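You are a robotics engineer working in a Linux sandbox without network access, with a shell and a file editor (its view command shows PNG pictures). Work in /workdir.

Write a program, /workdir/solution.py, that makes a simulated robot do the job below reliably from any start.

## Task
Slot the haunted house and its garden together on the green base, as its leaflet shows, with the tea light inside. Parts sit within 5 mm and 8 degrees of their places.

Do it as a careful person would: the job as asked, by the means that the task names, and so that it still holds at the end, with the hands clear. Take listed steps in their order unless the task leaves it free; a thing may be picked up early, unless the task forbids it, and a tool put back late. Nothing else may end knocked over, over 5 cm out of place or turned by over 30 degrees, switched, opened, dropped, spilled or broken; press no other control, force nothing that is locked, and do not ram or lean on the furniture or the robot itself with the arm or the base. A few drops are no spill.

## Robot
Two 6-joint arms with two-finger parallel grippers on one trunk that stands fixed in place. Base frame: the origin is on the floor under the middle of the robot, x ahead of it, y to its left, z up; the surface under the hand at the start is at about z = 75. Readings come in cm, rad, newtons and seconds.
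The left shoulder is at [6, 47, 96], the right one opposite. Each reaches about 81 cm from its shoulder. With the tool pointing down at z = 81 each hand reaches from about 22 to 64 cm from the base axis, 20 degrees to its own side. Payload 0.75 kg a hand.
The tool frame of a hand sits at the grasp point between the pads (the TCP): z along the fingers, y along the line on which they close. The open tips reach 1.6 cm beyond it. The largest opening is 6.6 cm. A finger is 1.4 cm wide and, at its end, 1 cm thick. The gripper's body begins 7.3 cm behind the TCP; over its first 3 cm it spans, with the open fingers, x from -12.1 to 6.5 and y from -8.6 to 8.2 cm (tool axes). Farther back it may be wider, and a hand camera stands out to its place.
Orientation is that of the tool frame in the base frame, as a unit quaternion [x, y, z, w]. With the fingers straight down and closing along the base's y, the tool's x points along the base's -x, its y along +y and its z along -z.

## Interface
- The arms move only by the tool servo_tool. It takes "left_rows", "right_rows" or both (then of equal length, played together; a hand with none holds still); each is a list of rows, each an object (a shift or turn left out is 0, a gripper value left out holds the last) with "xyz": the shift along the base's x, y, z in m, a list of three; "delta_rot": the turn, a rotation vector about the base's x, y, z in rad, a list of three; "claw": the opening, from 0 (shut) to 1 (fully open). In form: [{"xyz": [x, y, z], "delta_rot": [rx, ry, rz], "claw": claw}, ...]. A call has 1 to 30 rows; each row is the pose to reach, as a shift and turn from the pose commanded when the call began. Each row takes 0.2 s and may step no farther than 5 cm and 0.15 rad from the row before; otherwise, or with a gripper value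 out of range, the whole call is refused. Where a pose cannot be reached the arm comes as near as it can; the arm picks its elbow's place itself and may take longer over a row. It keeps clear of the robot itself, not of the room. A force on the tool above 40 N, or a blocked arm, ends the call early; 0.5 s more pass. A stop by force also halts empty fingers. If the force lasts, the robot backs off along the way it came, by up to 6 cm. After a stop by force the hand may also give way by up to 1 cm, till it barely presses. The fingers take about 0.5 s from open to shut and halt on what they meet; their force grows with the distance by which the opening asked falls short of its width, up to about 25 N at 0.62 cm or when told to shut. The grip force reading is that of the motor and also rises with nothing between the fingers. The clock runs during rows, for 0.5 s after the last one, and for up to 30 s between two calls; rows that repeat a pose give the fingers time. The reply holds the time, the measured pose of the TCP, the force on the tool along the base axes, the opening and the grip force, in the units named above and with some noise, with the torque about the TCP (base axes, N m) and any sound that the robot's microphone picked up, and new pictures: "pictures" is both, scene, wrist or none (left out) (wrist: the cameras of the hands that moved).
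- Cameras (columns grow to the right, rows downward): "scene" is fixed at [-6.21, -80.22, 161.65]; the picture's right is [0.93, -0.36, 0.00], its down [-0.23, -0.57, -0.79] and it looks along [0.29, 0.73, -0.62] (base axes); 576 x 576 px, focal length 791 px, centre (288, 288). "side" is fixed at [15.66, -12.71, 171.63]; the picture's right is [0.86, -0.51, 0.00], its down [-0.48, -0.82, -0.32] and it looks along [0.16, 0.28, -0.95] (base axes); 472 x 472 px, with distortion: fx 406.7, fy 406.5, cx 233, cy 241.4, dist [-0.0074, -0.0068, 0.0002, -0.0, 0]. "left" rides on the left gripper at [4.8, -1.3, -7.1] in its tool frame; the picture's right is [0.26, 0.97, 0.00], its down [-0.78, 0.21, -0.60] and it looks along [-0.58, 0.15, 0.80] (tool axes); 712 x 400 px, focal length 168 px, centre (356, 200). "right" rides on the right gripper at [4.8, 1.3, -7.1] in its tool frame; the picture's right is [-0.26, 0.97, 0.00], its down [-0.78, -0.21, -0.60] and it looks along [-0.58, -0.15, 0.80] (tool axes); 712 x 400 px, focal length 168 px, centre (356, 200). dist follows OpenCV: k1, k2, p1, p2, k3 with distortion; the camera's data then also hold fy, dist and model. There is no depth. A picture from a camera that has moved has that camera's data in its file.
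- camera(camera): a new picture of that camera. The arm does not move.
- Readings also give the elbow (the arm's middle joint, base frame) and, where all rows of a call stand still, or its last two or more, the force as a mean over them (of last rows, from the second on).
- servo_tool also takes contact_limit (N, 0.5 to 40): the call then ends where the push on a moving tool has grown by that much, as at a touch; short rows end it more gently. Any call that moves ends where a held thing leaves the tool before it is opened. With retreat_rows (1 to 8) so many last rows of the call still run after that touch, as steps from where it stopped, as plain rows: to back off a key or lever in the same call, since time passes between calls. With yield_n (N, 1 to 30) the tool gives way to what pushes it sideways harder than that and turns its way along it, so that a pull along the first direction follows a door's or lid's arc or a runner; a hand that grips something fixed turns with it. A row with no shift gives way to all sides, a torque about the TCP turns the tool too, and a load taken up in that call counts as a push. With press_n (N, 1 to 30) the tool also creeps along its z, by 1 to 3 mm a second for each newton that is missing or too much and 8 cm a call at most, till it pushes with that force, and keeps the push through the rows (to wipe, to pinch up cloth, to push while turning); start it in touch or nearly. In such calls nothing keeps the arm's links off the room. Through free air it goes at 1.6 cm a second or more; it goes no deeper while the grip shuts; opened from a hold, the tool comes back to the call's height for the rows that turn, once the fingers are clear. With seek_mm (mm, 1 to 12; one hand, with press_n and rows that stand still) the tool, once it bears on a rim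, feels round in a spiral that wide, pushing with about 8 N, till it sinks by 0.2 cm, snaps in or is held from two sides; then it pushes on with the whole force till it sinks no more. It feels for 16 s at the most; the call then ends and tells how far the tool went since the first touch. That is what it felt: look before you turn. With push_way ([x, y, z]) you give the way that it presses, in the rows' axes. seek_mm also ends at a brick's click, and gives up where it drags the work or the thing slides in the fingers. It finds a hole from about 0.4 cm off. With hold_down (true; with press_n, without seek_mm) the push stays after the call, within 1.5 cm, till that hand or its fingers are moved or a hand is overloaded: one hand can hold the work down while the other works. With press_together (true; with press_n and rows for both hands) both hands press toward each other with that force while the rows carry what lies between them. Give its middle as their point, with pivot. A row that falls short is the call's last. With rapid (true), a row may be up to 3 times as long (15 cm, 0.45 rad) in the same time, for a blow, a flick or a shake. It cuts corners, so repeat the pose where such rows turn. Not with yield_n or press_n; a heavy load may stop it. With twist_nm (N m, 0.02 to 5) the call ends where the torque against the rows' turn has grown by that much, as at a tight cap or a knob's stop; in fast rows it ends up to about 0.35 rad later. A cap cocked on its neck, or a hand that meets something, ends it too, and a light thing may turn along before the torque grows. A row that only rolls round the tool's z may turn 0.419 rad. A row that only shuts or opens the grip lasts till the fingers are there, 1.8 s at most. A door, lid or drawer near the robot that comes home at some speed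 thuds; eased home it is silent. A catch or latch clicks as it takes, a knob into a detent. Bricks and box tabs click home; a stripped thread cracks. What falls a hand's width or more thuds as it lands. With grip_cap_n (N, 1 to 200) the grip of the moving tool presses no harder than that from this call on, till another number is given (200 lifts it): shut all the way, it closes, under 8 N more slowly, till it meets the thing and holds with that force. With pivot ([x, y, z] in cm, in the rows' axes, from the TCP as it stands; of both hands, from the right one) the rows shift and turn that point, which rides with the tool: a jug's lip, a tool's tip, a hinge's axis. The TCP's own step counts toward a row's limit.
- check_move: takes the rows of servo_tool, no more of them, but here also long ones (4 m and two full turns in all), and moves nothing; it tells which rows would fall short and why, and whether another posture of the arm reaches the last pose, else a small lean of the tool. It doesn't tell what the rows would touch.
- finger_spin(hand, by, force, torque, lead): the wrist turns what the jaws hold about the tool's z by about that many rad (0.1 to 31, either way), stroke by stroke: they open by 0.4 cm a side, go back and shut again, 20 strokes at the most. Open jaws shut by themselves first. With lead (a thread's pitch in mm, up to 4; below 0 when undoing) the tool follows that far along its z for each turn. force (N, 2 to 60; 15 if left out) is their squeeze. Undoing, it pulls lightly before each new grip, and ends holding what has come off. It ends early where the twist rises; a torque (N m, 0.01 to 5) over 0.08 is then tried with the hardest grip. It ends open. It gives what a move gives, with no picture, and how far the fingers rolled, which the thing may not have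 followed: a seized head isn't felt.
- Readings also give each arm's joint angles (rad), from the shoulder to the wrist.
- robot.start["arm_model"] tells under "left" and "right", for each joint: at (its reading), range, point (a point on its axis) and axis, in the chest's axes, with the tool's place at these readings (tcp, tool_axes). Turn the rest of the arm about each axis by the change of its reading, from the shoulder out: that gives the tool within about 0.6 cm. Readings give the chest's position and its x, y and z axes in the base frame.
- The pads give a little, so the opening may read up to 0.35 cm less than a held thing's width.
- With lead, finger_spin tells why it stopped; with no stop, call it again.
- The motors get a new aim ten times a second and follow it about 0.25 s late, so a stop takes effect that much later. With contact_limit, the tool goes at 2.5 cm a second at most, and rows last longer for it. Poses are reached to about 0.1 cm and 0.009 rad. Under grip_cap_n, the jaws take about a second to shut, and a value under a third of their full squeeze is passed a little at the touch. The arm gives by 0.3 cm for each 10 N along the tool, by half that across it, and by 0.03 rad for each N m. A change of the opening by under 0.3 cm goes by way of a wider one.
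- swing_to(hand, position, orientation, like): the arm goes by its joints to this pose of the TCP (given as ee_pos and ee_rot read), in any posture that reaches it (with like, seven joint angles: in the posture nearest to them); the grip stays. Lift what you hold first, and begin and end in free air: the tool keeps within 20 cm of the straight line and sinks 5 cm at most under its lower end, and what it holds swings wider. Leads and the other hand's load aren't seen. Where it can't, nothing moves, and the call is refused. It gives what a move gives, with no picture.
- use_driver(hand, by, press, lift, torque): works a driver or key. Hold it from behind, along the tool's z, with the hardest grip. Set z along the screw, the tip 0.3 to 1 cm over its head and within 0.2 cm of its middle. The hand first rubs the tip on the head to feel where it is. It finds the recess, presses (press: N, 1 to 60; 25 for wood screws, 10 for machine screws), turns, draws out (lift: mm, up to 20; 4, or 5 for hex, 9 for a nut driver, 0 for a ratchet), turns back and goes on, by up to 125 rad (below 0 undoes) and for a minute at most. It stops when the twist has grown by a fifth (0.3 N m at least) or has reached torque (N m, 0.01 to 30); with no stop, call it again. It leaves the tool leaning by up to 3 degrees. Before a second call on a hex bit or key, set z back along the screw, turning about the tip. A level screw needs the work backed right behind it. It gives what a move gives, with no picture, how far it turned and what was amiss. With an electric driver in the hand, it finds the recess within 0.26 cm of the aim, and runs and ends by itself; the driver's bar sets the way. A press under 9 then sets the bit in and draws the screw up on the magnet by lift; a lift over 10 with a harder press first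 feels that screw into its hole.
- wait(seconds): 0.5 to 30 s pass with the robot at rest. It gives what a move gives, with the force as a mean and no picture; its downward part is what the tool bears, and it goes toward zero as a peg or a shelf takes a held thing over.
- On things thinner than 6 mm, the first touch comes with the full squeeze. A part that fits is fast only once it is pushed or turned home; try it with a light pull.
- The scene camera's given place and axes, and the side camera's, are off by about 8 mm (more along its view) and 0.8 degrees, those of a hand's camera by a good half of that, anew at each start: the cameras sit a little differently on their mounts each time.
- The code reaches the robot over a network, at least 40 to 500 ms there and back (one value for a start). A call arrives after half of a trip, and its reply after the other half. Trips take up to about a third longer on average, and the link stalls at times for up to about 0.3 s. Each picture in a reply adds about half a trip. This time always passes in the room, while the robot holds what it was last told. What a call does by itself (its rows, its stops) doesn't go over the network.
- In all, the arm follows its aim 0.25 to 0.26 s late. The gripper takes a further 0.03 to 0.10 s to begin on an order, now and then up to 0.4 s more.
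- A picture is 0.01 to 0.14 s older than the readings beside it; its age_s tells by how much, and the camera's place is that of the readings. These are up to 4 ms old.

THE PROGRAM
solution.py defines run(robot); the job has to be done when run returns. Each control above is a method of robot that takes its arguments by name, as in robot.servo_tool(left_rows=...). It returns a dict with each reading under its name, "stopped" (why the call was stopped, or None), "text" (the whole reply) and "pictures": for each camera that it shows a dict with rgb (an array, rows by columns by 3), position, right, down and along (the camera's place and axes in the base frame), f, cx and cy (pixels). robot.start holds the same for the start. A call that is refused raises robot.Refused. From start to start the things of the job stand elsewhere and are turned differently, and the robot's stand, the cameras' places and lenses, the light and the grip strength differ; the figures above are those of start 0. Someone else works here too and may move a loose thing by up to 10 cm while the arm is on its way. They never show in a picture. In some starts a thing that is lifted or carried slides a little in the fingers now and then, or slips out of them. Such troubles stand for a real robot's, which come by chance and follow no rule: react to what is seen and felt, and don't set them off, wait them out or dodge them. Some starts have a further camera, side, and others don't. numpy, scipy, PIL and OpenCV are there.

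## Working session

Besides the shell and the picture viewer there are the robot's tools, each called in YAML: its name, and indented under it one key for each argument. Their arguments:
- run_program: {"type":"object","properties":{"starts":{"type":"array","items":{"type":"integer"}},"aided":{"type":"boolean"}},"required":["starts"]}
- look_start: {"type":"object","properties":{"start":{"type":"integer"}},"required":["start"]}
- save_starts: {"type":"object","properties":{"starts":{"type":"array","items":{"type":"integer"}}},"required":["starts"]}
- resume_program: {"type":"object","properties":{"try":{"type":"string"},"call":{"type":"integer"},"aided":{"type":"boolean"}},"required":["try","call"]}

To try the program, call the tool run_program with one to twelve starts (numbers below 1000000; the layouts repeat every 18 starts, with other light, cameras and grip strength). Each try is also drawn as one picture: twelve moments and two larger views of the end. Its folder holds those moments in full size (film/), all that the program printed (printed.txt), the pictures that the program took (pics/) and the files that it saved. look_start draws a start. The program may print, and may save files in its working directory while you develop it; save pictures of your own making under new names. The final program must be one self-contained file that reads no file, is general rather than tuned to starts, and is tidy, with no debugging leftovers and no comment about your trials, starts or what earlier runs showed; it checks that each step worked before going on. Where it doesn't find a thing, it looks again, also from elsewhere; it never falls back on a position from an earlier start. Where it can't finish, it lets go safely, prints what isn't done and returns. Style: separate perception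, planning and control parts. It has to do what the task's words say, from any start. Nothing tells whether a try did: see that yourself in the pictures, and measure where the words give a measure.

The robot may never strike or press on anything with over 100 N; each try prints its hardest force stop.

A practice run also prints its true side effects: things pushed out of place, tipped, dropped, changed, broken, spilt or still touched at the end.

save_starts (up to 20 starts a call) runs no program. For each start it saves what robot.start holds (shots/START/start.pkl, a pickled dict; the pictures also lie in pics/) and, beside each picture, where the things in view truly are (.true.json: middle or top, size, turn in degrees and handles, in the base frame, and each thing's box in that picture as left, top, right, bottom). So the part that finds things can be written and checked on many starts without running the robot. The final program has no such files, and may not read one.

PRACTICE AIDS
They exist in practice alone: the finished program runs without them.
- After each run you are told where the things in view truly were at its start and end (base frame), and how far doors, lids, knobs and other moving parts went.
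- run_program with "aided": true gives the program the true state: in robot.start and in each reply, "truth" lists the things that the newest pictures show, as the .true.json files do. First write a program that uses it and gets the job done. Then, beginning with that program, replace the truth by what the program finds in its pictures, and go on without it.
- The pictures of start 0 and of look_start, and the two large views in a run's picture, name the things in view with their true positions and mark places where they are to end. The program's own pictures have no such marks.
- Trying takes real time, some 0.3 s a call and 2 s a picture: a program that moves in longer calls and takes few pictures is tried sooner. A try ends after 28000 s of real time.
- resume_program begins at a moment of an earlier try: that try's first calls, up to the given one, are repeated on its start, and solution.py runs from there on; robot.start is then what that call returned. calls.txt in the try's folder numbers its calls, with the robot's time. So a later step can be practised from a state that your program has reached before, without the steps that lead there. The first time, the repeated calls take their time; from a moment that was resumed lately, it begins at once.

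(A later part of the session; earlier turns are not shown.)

```bash
cd /workdir; cat dev/src/m5*.py
```

```text
# ==================================================================================================
# The job
# ==================================================================================================

LEAFLET_BY_RACK = pose(15.8, 24.1, -BOARD)
LEAFLET_DOUBT = spread((0.5, 0.5, 0.05), (0.1, 0.3, 0.7))
PUMPKINS = ("first pumpkin", "second pumpkin")
LOOSE = ("roof", "tea light", *PUMPKINS)
UNDER_ROOF = tuple(STEPS)[:5]
ATTEMPTS = 12
MOST_KNOCKS = 3
OUTLOOKS = {"right": ((31, -16), (46, -14), (36, -28), (36, -4)), "left": ((31, 26), (44, 24), (38, 12), (30, 40))}

AT_TIPS = pose(*TIP)
GRASP_TOLERANCE = spread((0.2, 0.12, 0.15), (1.5, 3, 1.5))
PLATE_TOLERANCE = spread((0.07, 0.12, 0.22), (1.2, 1.5, 1.0))
ROUND_TOLERANCE = spread((0.08, 0.08, 0.22), (2.5, 2.5, 30))
HOVER = 0.5
FEELING, SEATING = 8.0, 12.0


def deviation(name, first, second):
    """The distance in cm and the angle in degrees between two poses of a part, apart from its symmetry."""
    shape = SHAPES[name]
    distance = np.linalg.norm(apply(first, shape.centre) - apply(second, shape.centre))
    if shape.round:
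        return distance, angle_between(first[:3, 2], second[:3, 2])
    return distance, min(np.degrees(np.linalg.norm(to_twist(inverse(first @ spin) @ second)[3:]))
                         for spin in spins(name))


def spans(name, grip, gap):
    """Whether shut fingers stand far enough apart to hold a part."""
    return gap > max(hold_of(name, grip).width - 0.9, 0.07)


class Job:
    """Puts the kit together, part by part, and checks each move in the pictures of both hands."""

    def __init__(self, robot):
        self.world = World(robot.start)
        self.arms = Arms(robot, self.world)
        self.views, self.sightings = [], {}
        self.stations = {name: [] for name in SHAPES}
        self.failed, self.jammed = [], []

    # ---- Looking -----------------------------------------------------------------------------

    def look(self, *sides, focus=None):
        """Takes pictures and updates the world from them, also for what was moved, the part in focus last."""
        world = self.world
        self.views, self.sightings = self.arms.pictures(sides), {name: [] for name in [*SHAPES, *SIDES]}
        for view in self.views:
            track(world, view, view.side)
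        if "base" in world.local:
            self.sightings["base"] = track_base(world, self.views)
        for view in self.views:
            for name in [*world.things(), other(view.side)]:
                if name not in (focus, "base") and world.parent.get(name) not in SIDES:
                    self.sightings[name].append(track(world, view, name))
        for name in ("base", *LOOSE):
            seen = pooled(self.sightings[name])
            if seen.amount > 12 * SHAPES[name].radius and seen.share < 0.33 and world.parent[name] is None:
                find(world, self.views, name, world.centre(name), least=CLEAR)
        if focus:
            self.sightings[focus] = [track(world, view, focus) for view in self.views]

    def confirm(self, name):
        """Whether the newest views show a thing. One that they don't show clearly is sought in them anew."""
        world, sightings = self.world, self.sightings[name]
        if any(sighting.clear for sighting in sightings):
            return True
        least = max([0.45] + [sighting.share for sighting in sightings if sighting])
        guess = world.parent[name], world.local[name]
        return find(world, self.views, name, world.centre(name), [guess], least) or any(sightings)

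    def look_at_load(self, name, *sides):
        """Measures how a part sits in the fingers."""
        self.check_load(name)
        self.look(*sides)
        return measure_grip(self.world, self.views, name)

    def overhead(self, side, x, y, height=104.0):
        """Takes a hand high above a spot, or as near to it as the arm reaches."""
        chain, spot = self.world.chains[side], np.array([x, y, height])
        while (joints := reachable(chain, moved(HAND_DOWN, spot))) is None:
            spot += 0.08 * (chain.forward(parking(chain))[:3, 3] - spot)
        self.go(side, joints, MAX_GAP)

    def calibrate(self, side):
        """Finds how a hand's camera sits, from pictures of the fingers against one background or another."""
        for spot in OUTLOOKS[side]:
            self.overhead(side, *spot)
            views = []
            for gap in (1.5, 4.0, MAX_GAP):
                self.arms.grip(side, gap)
                views += self.arms.pictures([side])
            if fit_mount(self.world, views):
                return

    def survey(self):
        """Finds the boards, the leaflet and the loose parts, and calibrates the arms on the way."""
        world, views = self.world, []
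        for side in OUTLOOKS:
            self.calibrate(side)
        for spots in zip(*OUTLOOKS.values()):
            for side, spot in zip(OUTLOOKS, spots):
                self.overhead(side, *spot)
            self.look(*SIDES)
            views += self.views
            for name in BOARDS:
                if name not in world.local:
                    find(world, views[-4:], name)
            if all(name in world.local for name in BOARDS) and len(views) > 2:
                break
        else:
            raise Setback("the base and the racks were not all found")
        world.put("leaflet", None, world.frame("garden rack") @ LEAFLET_BY_RACK, LEAFLET_DOUBT)
        for view in views:
            track(world, view, "leaflet")
        for name in LOOSE:
            find(world, views[-4:], name)
        for name in LOOSE:
            if name not in world.local:
                self.search(name)
            elif name in PUMPKINS:
                self.search(name, world.centre(name))

    def views_of(self, spot, distances):
        """Looks at a spot from two sides with a free hand."""
        world, views = self.world, []
        free = [side for side in SIDES if not world.held(side)]
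        for side in sorted(free * 2, key=lambda side: np.linalg.norm(world.chains[side].shoulder - spot)):
            taken = [world.frame(eye(view.side), view)[:3, 3] for view in views]
            if len(views) < 2 and (joints := search_viewpoint(world, side, spot, taken, distances)) is not None:
                self.go(side, joints, MAX_GAP)
                self.look(side)
                views += self.views
        return views

    def guesses(self, name):
        """The (parent, pose) at which a thing is believed to be, or was lately."""
        world = self.world
        present = [(world.parent[name], world.local[name])] if name in world.local else []
        return [*present, *self.stations[name][-2:], *([RACKED[name]] if name in RACKED else [])]

    def inspect(self, name, spot):
        """Whether a close look shows a thing near a spot."""
        views = self.views_of(spot, (15, 19, 26) if SHAPES[name].radius < 4 else (24, 29))
        return bool(views) and find(self.world, views, name, spot, self.guesses(name))

    def search(self, name, last=None):
        """Looks for a thing where it last was, and then all over the bench. Returns whether it is found.

        What is seen from afar has to pass a close look, or else it is noted as a decoy.
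        """
        world, decoys = self.world, []
        spots = [apply(world.frame(board), (x, y, 0)) for board, x, y in (
            ("base", 12, 2), ("garden rack", -12, 0), ("garden rack", 9, -8), ("garden rack", 12, 12),
            ("garden rack", -8, -10), ("wall rack", 9, -6), ("base", -6, 0), ("wall rack", -9, 0))]
        if last is not None:
            if self.inspect(name, last):
                return True
            spots.sort(key=lambda spot: np.linalg.norm((spot - last)[:2]))
        for spot in spots:
            views = self.views_of(spot, (24, 29))
            while views and len(decoys) < 6 and find(world, views, name, None, self.guesses(name), decoys=decoys):
                seen = world.centre(name)
                if self.inspect(name, seen):
                    return True
                decoys.append(seen)
        return False

    # ---- Moving ------------------------------------------------------------------------------

    def go(self, side, joints, gap=None):
        """Takes an arm through free air to these joints; the other arm makes way if it has to."""
        world = self.world
        if joints is None:
            raise Setback("the place is out of reach")
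        traveller = Traveller(world, side, gap)
        unhindered = Traveller(world, side, gap, with_other_arm=False).clearance(joints)
        stations = traveller.route(joints) if traveller.clearance(joints) >= min(unhindered, FREE) else None
        if stations is None:
            self.send_off(other(side))
            stations = Traveller(world, side, gap).any_route(joints)
        load = world.held(side)
        if stations is None or not self.arms.travel(side, stations, gap):
            if load:
                self.check_load(load)
            raise Setback("the arm did not get through")

    def park(self, side, way=Traveller.route):
        """Takes an arm out of the other's way. Returns whether it got there."""
        stations = way(Traveller(self.world, side), parking(self.world.chains[side]))
        return stations is not None and self.arms.travel(side, stations)

    def send_off(self, side):
        """Parks an arm, after the other one if that hems it in."""
        if not self.park(side):
            self.park(other(side))
            if not self.park(side, Traveller.any_route):
                raise Setback("the arm could not make way")

    def make_room(self, side, tool):
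        """Sends the other arm off if it is near a pose that this one is about to take."""
        world, joints = self.world, self.world.chains[side].solve(tool)
        if joints is None:
            raise Setback("the place is out of reach")
        obstacles = Obstacles(world.supposing(side, joints), other(side))
        if obstacles.clearance(world.true_joints(other(side)), world.gaps[other(side)]) < FREE - 0.5:
            self.send_off(other(side))

    def withdraw(self, side, least=0.0, slanting=False):
        """Lifts a hand into free air, straight up or slanting away from what is near."""
        world = self.world
        start, traveller = world.frame(side), Traveller(world, side, with_other_arm=False)
        joints = traveller.free_above(start, least, traveller.slant(start) if slanting else 0)
        if joints is not None:
            top = world.chains[side].forward(joints)
            if top[2, 3] - start[2, 3] > 0.2:
                self.arms.line(side, top)

    def in_fingers(self, name):
        side = self.world.parent[name]
        return side in SIDES and spans(name, inverse(self.world.local[name]), self.world.gaps[side])

    def check_load(self, name):
        if not self.in_fingers(name):
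            raise Setback("it is not in the fingers")

    # ---- Taking ------------------------------------------------------------------------------

    def take(self, name, transfer):
        """Brings the fingers round a part, shuts them and lifts it clear."""
        world, arms, side = self.world, self.arms, transfer.side
        source, centre = world.frame(name), world.centre(name)
        planned, gap = transfer.source @ transfer.grip, opening(name, transfer.grip)

        def tool():
            if SHAPES[name].round:
                return moved(planned, world.centre(name) - centre)
            return world.frame(name) @ inverse(source) @ planned

        def watch_part():
            if world.parent[name] is None:
                lay(world, name, world.frame(name), 0.2, 2)
            self.look(side, focus=name)
            if not self.confirm(name):
                raise Setback("it is not where it was")
            distance, angle = deviation(name, world.frame(name), source)
            if distance > 1.0 or angle > 14:
                raise Setback("it lies otherwise than it did")

        self.make_room(side, planned)
        self.go(side, Traveller(world, side, gap, False).free_above(planned, 2), gap)
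        watch_part()
        top = apply(world.frame(name), SHAPES[name].corners)[:, 2].max() - apply(tool(), TIP)[2]
        arms.settle(side, moved(tool(), (top + 0.6) * UP), AT_TIPS, 2 * GRASP_TOLERANCE, 3)
        if not arms.line(side, tool(), 0.5, contact_limit=15):
            raise Setback("the fingers met something")
        if world.parent[name] is None:
            watch_part()
        if arms.settle(side, tool(), AT_TIPS, GRASP_TOLERANCE) > 3:
            raise Setback("the fingers did not get round it")
        self.stations[name].append((world.parent[name], world.local[name]))
        if edgewise(name, transfer.grip):
            arms.touch_down(side, 0.6, FEELING - 2)
        width = hold_of(name, transfer.grip).width
        arms.shut(side, width)
        if not spans(name, transfer.grip, world.gaps[side]) or world.gaps[side] > width + 0.5:
            arms.grip(side, gap)
            raise Setback("the fingers did not shut on it")
        self.enter_grip(name, side)
        if not self.lift(name, side):
            arms.relax(side)
            arms.grip(side, gap)
            world.put(name, *self.stations[name][-1], spread(0.2, 2))
            raise Setback("it sticks")

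    def enter_grip(self, name, side):
        """Notes that the fingers hold a part, which they have drawn into their middle."""
        world = self.world
        world.attach(name, side)
        hold = hold_of(name, inverse(world.local[name]))
        world.local[name] = moved(world.local[name], [0, -apply(world.local[name], (0, hold.y, hold.z))[1], 0])
        world.loosen(name, spread((0.1, 0.04, 0.1), (1.5, 3, 1.5)), pinch_frame(world, name))

    def lift(self, name, side):
        """Lifts a gripped part clear and looks at it. Returns whether it came free; if not, it is set back.

        The base is loose, and comes along with a part that binds in it.
        """
        world, arms = self.world, self.arms
        start, in_base = world.frame(side), self.stations[name][-1][0] == "base"
        if not arms.draw_out(side, 1.6, may_rock=not in_base):
            return False
        self.withdraw(side)
        self.look_at_load(name, side)
        if in_base and not (self.confirm("base") and track(world.copy(), self.views[0], "base").clear):
            arms.line(side, start, 0.5, contact_limit=15)
            return False
        return True

    # ---- Putting -----------------------------------------------------------------------------

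    def put(self, name, place):
        """Carries the held part to a place, feels it in and lets it go."""
        way = Descent(self.world, name, place)
        self.make_room(way.side, way.tool(0))
        self.go(way.side, way.top)
        self.check_load(name)
        self.watch(way)
        for entry, floor in zip(place.entries, [*(entry + 1.0 for entry in place.entries[1:]), None]):
            self.thread(way, entry, floor)
        if place.final and name in UNSTEADY:
            self.true_up(way)
        self.release(name, way.side, place)

    def watch(self, way):
        """Brings the other hand's camera to where it sees a held part above its entry."""
        world, helper = self.world, other(way.side)
        twins = [world.supposing(way.side, way.joints(height)) for height in (way.place.entries[0], 0)]
        obstacles = Obstacles(world, helper)
        for twin in twins:
            obstacles.add_arm(twin, way.side)
        for joints in best_viewpoints(twins[0], helper, way.name, obstacles)[:4]:
            stations = Traveller(world, helper, MAX_GAP).route(joints)
            if stations is not None and self.arms.travel(helper, stations, MAX_GAP):
                return
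        if not self.park(helper, Traveller.any_route):
            raise Setback("the other arm could not make way")

    def thread(self, way, entry, floor):
        """Takes the part through an entry, down to a height or else home. It aims off against its misses."""
        world, arms, strays = self.world, self.arms, [np.zeros(2)]
        for attempt, probe in enumerate((0, 0, 0, 0.17, -0.17)):
            way.aside = aside = [probe, 0] - np.mean(strays, axis=0)
            self.line_up(way, entry)
            self.enter(way, entry)
            self.lower(way, floor, FEELING + attempt)
            way.aside = (0.0, 0.0)
            if floor and way.height() < floor + 0.4 or self.sits(way):
                return
            strays.append(np.clip(way.stray() - aside, -0.35, 0.35))
            arms.relax(way.side)
            arms.line(way.side, moved(world.frame(way.side), (entry + 1.0 - way.height()) * UP), 0.5)
        self.jammed.append(way.place)
        raise Setback("it does not go in")

    def line_up(self, way, entry):
        """Brings the part to just above an entry, by turns of looking and correcting."""
        world, arms, name, side, place = self.world, self.arms, way.name, way.side, way.place
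        tolerance = (ROUND_TOLERANCE if SHAPES[name].round else PLATE_TOLERANCE) * (1 if entry else 2)
        board, before, chain = "base" if place.final else place.parent, place.frame(world), world.chains[side]
        for attempt in range(5):
            if not self.look_at_load(name, *([side] if attempt % 2 else [other(side), side])) and attempt > 1:
                raise Setback("it is not seen in the fingers")
            if entry == place.entries[0] and deviation(name, world.local[name], way.grip)[1] > 12:
                raise Setback("it has turned in the fingers")
            if not self.confirm(board):
                self.withdraw(side)
                self.search(board, world.centre(board))
                raise Setback("its place was not seen")
            if np.linalg.norm((place.frame(world) - before)[:3, 3]) > 1.5:
                raise Setback("its place has moved")
            aim = chain.forward(chain.swung(way.joints(entry), HOVER))
            miss = arms.miss(side, aim, way.foot())
            if np.linalg.norm(miss[:2]) > 0.7 or np.abs(miss / tolerance)[3:].max() > 4:
                arms.settle(side, way.tool(max(way.height(), entry + 1.0)), way.foot(), 3 * tolerance, 2)
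            left = arms.settle(side, aim, way.foot(), tolerance, 5, entry > 0)
            if left < 1.5 and np.abs(miss / tolerance).max() < 4:
                return

    def enter(self, way, entry):
        """Dips the part to the level of an entry and, unless it is in, takes out the drift of the dip."""
        arms, side = self.arms, way.side
        for _ in range(3):
            above = way.height() - entry
            if above < 0.2 or not arms.dip(side, above + 0.1, contact_limit=8):
                break
        if entry and way.height() > entry - 0.3 and arms.push(side) < FEELING - 2:
            inward = unit((self.world.chains[side].shoulder - self.world.centre(way.name)) * [1, 1, 0])
            window = spread((0.13, 0.13 if SHAPES[way.name].round else 0.19, 0.25), (4, 4, 3))
            arms.settle(side, moved(way.tool(way.height()), 0.05 * inward), way.foot(), window, 4)

    def lower(self, way, floor, force):
        """Lowers the part in short steps till it is at a height, or resists with about this force."""
        arms, side = self.arms, way.side
        start, top = self.world.frame(side), way.height()
        height, aimed, progress = top, top, 1.0
        while height > (floor + 0.25 if floor else -0.8) and height - aimed < 1.2:
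            seating = way.name not in UNSTEADY and height < min(0.45, way.place.entries[-1] / 2)
            step = ((SEATING if seating else force) - arms.push(side)) / STIFFNESS
            if step < 0.15 and progress < 0.1:
                return
            aimed -= np.clip(step, 0.15, 0.45)
            free = arms.line(side, moved(start, (aimed - top) * UP), 0.45, True, contact_limit=15)
            self.check_load(way.name)
            height, progress = way.height(), height - way.height()
            if not free:
                return

    def sits(self, way):
        """Whether the held part is home. The push may have shifted the base and the parts near it a little."""
        world, name = self.world, way.name
        world.loosen("base", spread((0.05, 0.05, 0.005), (0.01, 0.01, 0.2)))
        for part in contents(world, "base"):
            if np.linalg.norm(world.centre(part) - world.centre(name)) < 9:
                world.loosen(part, JOSTLED)
        self.look_at_load(name, other(way.side), way.side)
        home, shape = way.place.frame(world), SHAPES[name]
        distance, angle = deviation(name, world.frame(name), home)
        across = apply(inverse(home) @ world.frame(name), (0, 0, shape.foot[1] / 2))[0] * (shape.kind == "plate")
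        return way.height() < 0.3 and distance < 0.65 and abs(across) < 0.3 and angle < (14 if shape.round else 8)

    def true_up(self, way):
        """Draws the roof, or the bat and the roof with it, to the middle of the play along the ridge."""
        world, arms, name, side = self.world, self.arms, way.name, way.side
        for _ in range(3):
            middle = apply(world.frame("base") @ STEPS[name], SHAPES[name].centre)
            ridge = world.frame("base")[:3, 0]
            miss = (middle - world.centre(name)) @ ridge
            if abs(miss) < 0.17:
                return
            arms.relax(side)
            arms.settle(side, moved(world.frame(side), miss * ridge + 0.05 * UP), AT_TIPS, spread(0.11, 2), 3)
            if "roof" in contents(world, "base"):
                world.loosen("roof", 2 * JOSTLED)
            self.look_at_load(name, other(side), side)

    def release(self, name, side, place):
        """Opens the fingers, draws them off and checks that the part stays."""
        world, arms = self.world, self.arms
        board = "base" if place.final else place.parent
        seat = world.within(place.parent, board) @ place.local
        self.stations[name].append((board, seat))
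        arms.relax(side)
        arms.grip(side, opening(name, inverse(world.local[name]), releasing=True))
        world.put(name, board, seat, spread(0.15, 4 if SHAPES[name].round else 2))
        self.withdraw(side, 1.0, slanting=True)
        self.look(other(side), side, focus=name)
        if not self.confirm(name):
            raise Setback("it did not stay where it was put")
        if place.final and self.in_place(name):
            world.put(name, board, seat if SHAPES[name].round else world.within(name, board), SEATED)

    # ---- The steps ---------------------------------------------------------------------------

    def in_place(self, name):
        if name not in self.world.local or self.world.parent[name] in SIDES:
            return False
        distance, angle = deviation(name, self.world.within(name, "base"), STEPS[name])
        return distance < 0.46 and angle < (20 if name in PUMPKINS else 7.5)

    def advance(self, name, aside=False):
        """Moves a part one leg on: to its place, to where it can be gripped anew, or aside."""
        world = self.world
        if world.parent[name] in SIDES:
            self.look_at_load(name, world.parent[name])
        else:
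            self.jammed.clear()
            transfer = plan_transfer(world, name, self.failed, (), aside and built_up(world, name))
            if transfer is None:
                raise Setback("no grip was found for it")
            self.failed.append((transfer.side, transfer.grip))
            self.take(name, transfer)
        transfer = plan_transfer(world, name, (), self.jammed, aside and built_up(world, name))
        if transfer is None:
            raise Setback("no way was found to put it down")
        self.put(name, transfer.place)
        self.failed.clear()

    def recover(self, name):
        """Lifts the hands clear and finds out where a part is. Returns whether that is known."""
        world, last = self.world, None
        held = name in world.local and self.in_fingers(name)
        if name in world.local:
            last = world.centre(name)
            if world.parent[name] in SIDES and not held:
                last[2] = ground(world, last)[0]
                world.forget(name)
        for side in SIDES:
            self.withdraw(side)
        return held or self.search(name, last) or self.search(name)

    def fit(self, name, unsure=False, aside=False):
        """Takes a part to its place or aside, and starts afresh after a setback. Returns whether it got there."""
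        self.failed.clear()
        for _ in range(ATTEMPTS):
            if self.arms.knocks >= MOST_KNOCKS:
                print(f"{name}: the arms keep meeting things, so it is left")
                break
            try:
                if (unsure or name not in self.world.local or name in PUMPKINS) and not self.recover(name):
                    print(f"{name}: it was not found")
                    break
                if not self.in_place(name):
                    self.advance(name, aside)
                if aside or self.in_place(name):
                    return True
                unsure = False
            except Setback as setback:
                print(f"{name}: {setback}")
                unsure = True
        self.let_go(name)
        return False

    def review(self, names):
        """Looks at the house from several sides. Returns those of the parts that don't show in their places.

        The roof hides much of the walls, and bears witness for them by sitting right.
        """
        world, sightings, taken = self.world, {name: [] for name in names}, []
        for side in SIDES * 2:
            joints = search_viewpoint(world, side, apply(world.frame("base"), (0, 0, 5)), taken, (22, 27))
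            if joints is not None:
                self.go(side, joints, MAX_GAP)
                self.look(side)
                taken.append(world.frame(eye(side))[:3, 3])
                for name in names:
                    sightings[name] += self.sightings[name]
        shown = [name for name in names if any(sightings[name]) and self.in_place(name)]
        hidden = UNDER_ROOF if "roof" in shown else ("tea light",)
        return [name for name in names if name not in (*shown, *hidden)]

    def pair_pumpkins(self):
        """Gives the left hole to the pumpkin that lies nearer to the left arm."""
        world = self.world
        if all(name in world.local for name in PUMPKINS):
            first, second = (np.linalg.norm(world.centre(name) - world.chains["left"].shoulder) for name in PUMPKINS)
            if second < first:
                world.swap(*PUMPKINS)

    def let_go(self, name):
        """Sets a part that is still held down on a free spot, and lifts the hands clear."""
        world, arms = self.world, self.arms
        if name in world.local and (side := world.parent[name]) in SIDES:
            with contextlib.suppress(Setback):
                self.go(side, above_free_spot(world, name))
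            lowest = apply(world.frame(name), SHAPES[name].corners)[:, 2].min()
            arms.line(side, moved(world.frame(side), (TABLE_Z - lowest) * UP), 0.5, contact_limit=8)
            arms.grip(side, opening(name, inverse(world.local[name]), releasing=True))
            world.attach(name, None)
        for side in SIDES:
            self.withdraw(side)

    def run(self):
        world, done = self.world, []
        try:
            self.survey()
            self.pair_pumpkins()
            for name in PUMPKINS:
                if name in world.local and hemmed_in(world, name):
                    self.fit(name, aside=True)
            for name in STEPS:
                if NEEDS.get(name) in (None, *done) and self.fit(name):
                    done.append(name)
            for name in self.review(done):
                print(f"{name}: it does not show in its place")
                done.remove(name)
                if NEEDS.get(name) in (None, *done) and self.fit(name, unsure=True):
                    done.append(name)
            for side in SIDES:
                self.send_off(side)
        except Setback as setback:
            print(setback)
        left = [name for name in STEPS if name not in done]
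        print("Not done: " + ", ".join(left) if left else "All parts are in their places.")


def run(robot):
    Job(robot).run()
```

```bash
cd /workdir; sed -n 262,360p runs/048_start121/trace.txt | cut -c1-260; ls runs/048_start121 | head -30
```

```text
[347 820s]   grip -> 1.10 gap 1.08 force 0.1
[349 825s]    look r: base (335, 0.76) F (78, 0.86) | l: base (269, 0.79) F (74, 0.69)  in base [ 4.33  9.98 -0.04] [ 0.09 -0.34  0.29] 
[349 825s] ===== tall tree 
[349 825s] take tall tree right lean 18 pinch [0.  0.  7.4] at [ 44.17 -13.3   75.36] tilt 0 -> base False
[352 837s]    look r: base (0, 0.0) F (41, 0.91)  in base [ 11.02 -32.98  -1.05] [-0.2  -0.22 -2.31] 
[353 840s]     settle 1 calls -> 0.1 [-0.    0.01  0.01] [-0.09  0.33 -0.3 ]
[354 843s]     line True asked [-0.01  0.02 -4.01] got [-0.12  0.09 -3.71] force [0.8, 0.2, 1.9] gap 1.89
[358 847s]     settle 4 calls -> 1.0 [0.2  0.03 0.05] [-0.56  0.37  0.78]
[359 848s]   grip -> 0.38 gap 0.36 force 0.0
[361 850s]   grip -> 0.00 gap 0.26 force 32.0
[363 853s]     line True asked [0.  0.  1.6] got [0.06 0.05 1.34] force [1.1, 1.0, -3.3] gap 0.26
[365 856s]    look r: base (0, 0.0) F (60, 0.9)  in base [ 11.   -33.03   3.4 ] [-0.34 -0.35 -2.77] tip [-0.01  0.14  7.47] lean 18 True 
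[365 856s] put tall tree right base False [-7.4 -7.8 -1. ]
tall tree: it is not in the fingers
[366 863s] search ('tall tree', array([24.77, 11.02, 76.5 ]))
[366 863s] park right
[367 865s]    STOP stopped in row 1 (right hand): the held thing left the tool; the commanded pose is now the measured one
[367 865s] park left
[368 870s] park right
[371 881s]    look l: base (244, 0.78) 
[373 887s]    look l: base (321, 0.83) 
[373 887s]    find tall tree 2 True None [24.23  9.85 76.9 ] [-17.39  84.65  16.71] tilt 86 5.3s
[373 887s] take tall tree left lean 22 pinch [0.15 0.   5.07] at [24.23  9.85 76.9 ] tilt 86 -> wall rack False
[376 904s]    look l: base (408, 0.82) F (151, 0.51)  in base [-7.95 -8.96  0.12] [-14.55  81.5   13.18] 
[376 904s]    find tall tree 1 False  2.7s
[378 912s]     settle 2 calls -> 0.9 [-0.09 -0.22 -0.12] [-0.16  0.79 -0.46]
[379 914s]     line True asked [ 0.12 -0.18 -1.16] got [-0.03 -0.22 -1.03] force [-1.6, 3.3, 2.4] gap 3.28
[380 915s]    look l: base (543, 0.84) F (237, 0.26)  in base [-7.93 -8.94  0.11] [-14.55  81.49  13.17] [('l', 'door wall', (56, 0.16))]
[380 915s]    find tall tree 1 False  2.8s
tall tree: it is not where it was
[381 922s] search ('tall tree', array([29.15, 11.73, 77.33]))
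[383 925s]    look l: base (419, 0.76) 
[385 931s]    look l: base (551, 0.83) [('l', 'tall tree', (117, 0.24))]
[385 931s]    find tall tree 2 False  4.1s
[387 940s]    look l: base (455, 0.78) [('l', 'tall tree', (102, 0.28))]
[389 946s]    look l: base (452, 0.77) 
[389 946s]    find tall tree 2 False  5.5s
[391 957s]    look l: base (425, 0.81) [('l', 'tall tree', (94, 0.26))]
[393 964s]    look l: base (163, 0.86) 
[393 964s]    find tall tree 2 True None [24.2  10.03 76.95] [-14.29  84.49  21.72] tilt 85 4.8s
[395 974s]    look l: base (332, 0.78) [('l', 'tall tree', (85, 0.2))]
[397 979s]    look l: base (539, 0.83) [('l', 'tall tree', (141, 0.19))]
[397 979s]    find tall tree 2 False  5.5s
[397 979s]    find tall tree 2 False  5.2s
[399 996s]    look r: base (122, 0.8) 
[401 1002s]    look r: base (273, 0.85) 
[401 1002s]    find tall tree 2 False  6.0s
[403 1016s]    look l: base (291, 0.8) [('l', 'tall tree', (196, 0.25))]
[405 1020s]    look l: base (261, 0.82) 
[405 1020s]    find tall tree 2 False  6.2s
[407 1032s]    look l: base (57, 0.92) 
[409 1039s]    look l: base (323, 0.81) 
[409 1039s]    find tall tree 2 False  5.7s
[411 1050s]    look l: base (153, 0.77) 
[413 1056s]    look l: base (126, 0.88) 
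[413 1056s]    find tall tree 2 False  4.2s
[415 1064s]    look r: base (263, 0.86) [('r', 'tall tree', (68, 0.26))]
[417 1070s]    look r: base (0, 0.0) 
[417 1070s]    find tall tree 2 False  6.2s
[419 1081s]    look r: base (0, 0.0) 
[421 1086s]    look r: base (0, 0.0) 
[421 1086s]    find tall tree 2 False  4.7s
[421 1086s] search ('tall tree',)
[423 1097s]    look l: base (151, 0.86) 
[425 1102s]    look l: base (200, 0.83) 
[425 1102s]    find tall tree 2 False  4.9s
[427 1112s]    look r: base (0, 0.0) 
[429 1117s]    look r: base (196, 0.68) 
[429 1117s]    find tall tree 2 False  4.6s
[431 1126s]    look r: base (0, 0.0) 
[433 1132s]    look r: base (0, 0.0) 
[433 1132s]    find tall tree 2 False  4.9s
[435 1142s]    look l: base (347, 0.84) 
[435 1142s] park right
[438 1153s]    look l: base (157, 0.92) 
[438 1153s]    find tall tree 2 True None [22.82  9.85 76.41] [-16.4   86.    17.37] tilt 87 5.4s
[440 1164s]    look l: base (338, 0.78) [('l', 'tall tree', (105, 0.1))]
[442 1168s]    look l: base (602, 0.82) [('l', 'tall tree', (145, 0.06))]
[442 1168s]    find tall tree 2 False  4.1s
[442 1168s]    find tall tree 2 True None [ 40.82 -28.54  75.24] [ 127.91   -7.82 -126.32] tilt 91 6.1s
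[444 1184s]    look r: base (55, 0.87) [('r', 'tall tree', (108, 0.15))]
[446 1189s]    look r: base (0, 0.0) [('r', 'tall tree', (94, 0.14))]
[446 1189s]    find tall tree 2 False  4.7s
[446 1189s]    find tall tree 2 False  4.8s
[448 1202s]    look r: base (0, 0.0) [('r', 'tall tree', (86, 0.17))]
[450 1207s]    look r: base (0, 0.0) [('r', 'leaflet', (48, 0.3)), ('r', 'tall tree', (75, 0.3))]
[450 1207s]    find tall tree 2 False  4.0s
[452 1218s]    look l: base (124, 0.85) 
[454 1223s]    look l: base (334, 0.8) 
[454 1223s]    find tall tree 2 False  4.1s
[454 1223s] park right
[457 1238s]    look l: base (242, 0.73) 
[459 1243s]    look l: base (418, 0.72) 
[459 1243s]    find tall tree 2 False  5.9s
[461 1254s]    look l: base (127, 0.89) 
[463 1259s]    look l: base (188, 0.81) 
[463 1259s]    find tall tree 2 False  4.3s
tall tree: it was not found
[463 1259s] ===== gravestone 
calls.txt
end.pkl
film
film.png
log.pkl
looks.pkl
pics
printed.txt
solution.py
state_120.pkl
state_146.pkl
state_194.pkl
state_241.pkl
state_276.pkl
state_312.pkl
state_349.pkl
state_463.pkl
state_47.pkl
state_498.pkl
state_759.pkl
state_793.pkl
state_80.pkl
state_832.pkl
state_904.pkl
state_941.pkl
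state_977.pkl
trace.txt
```

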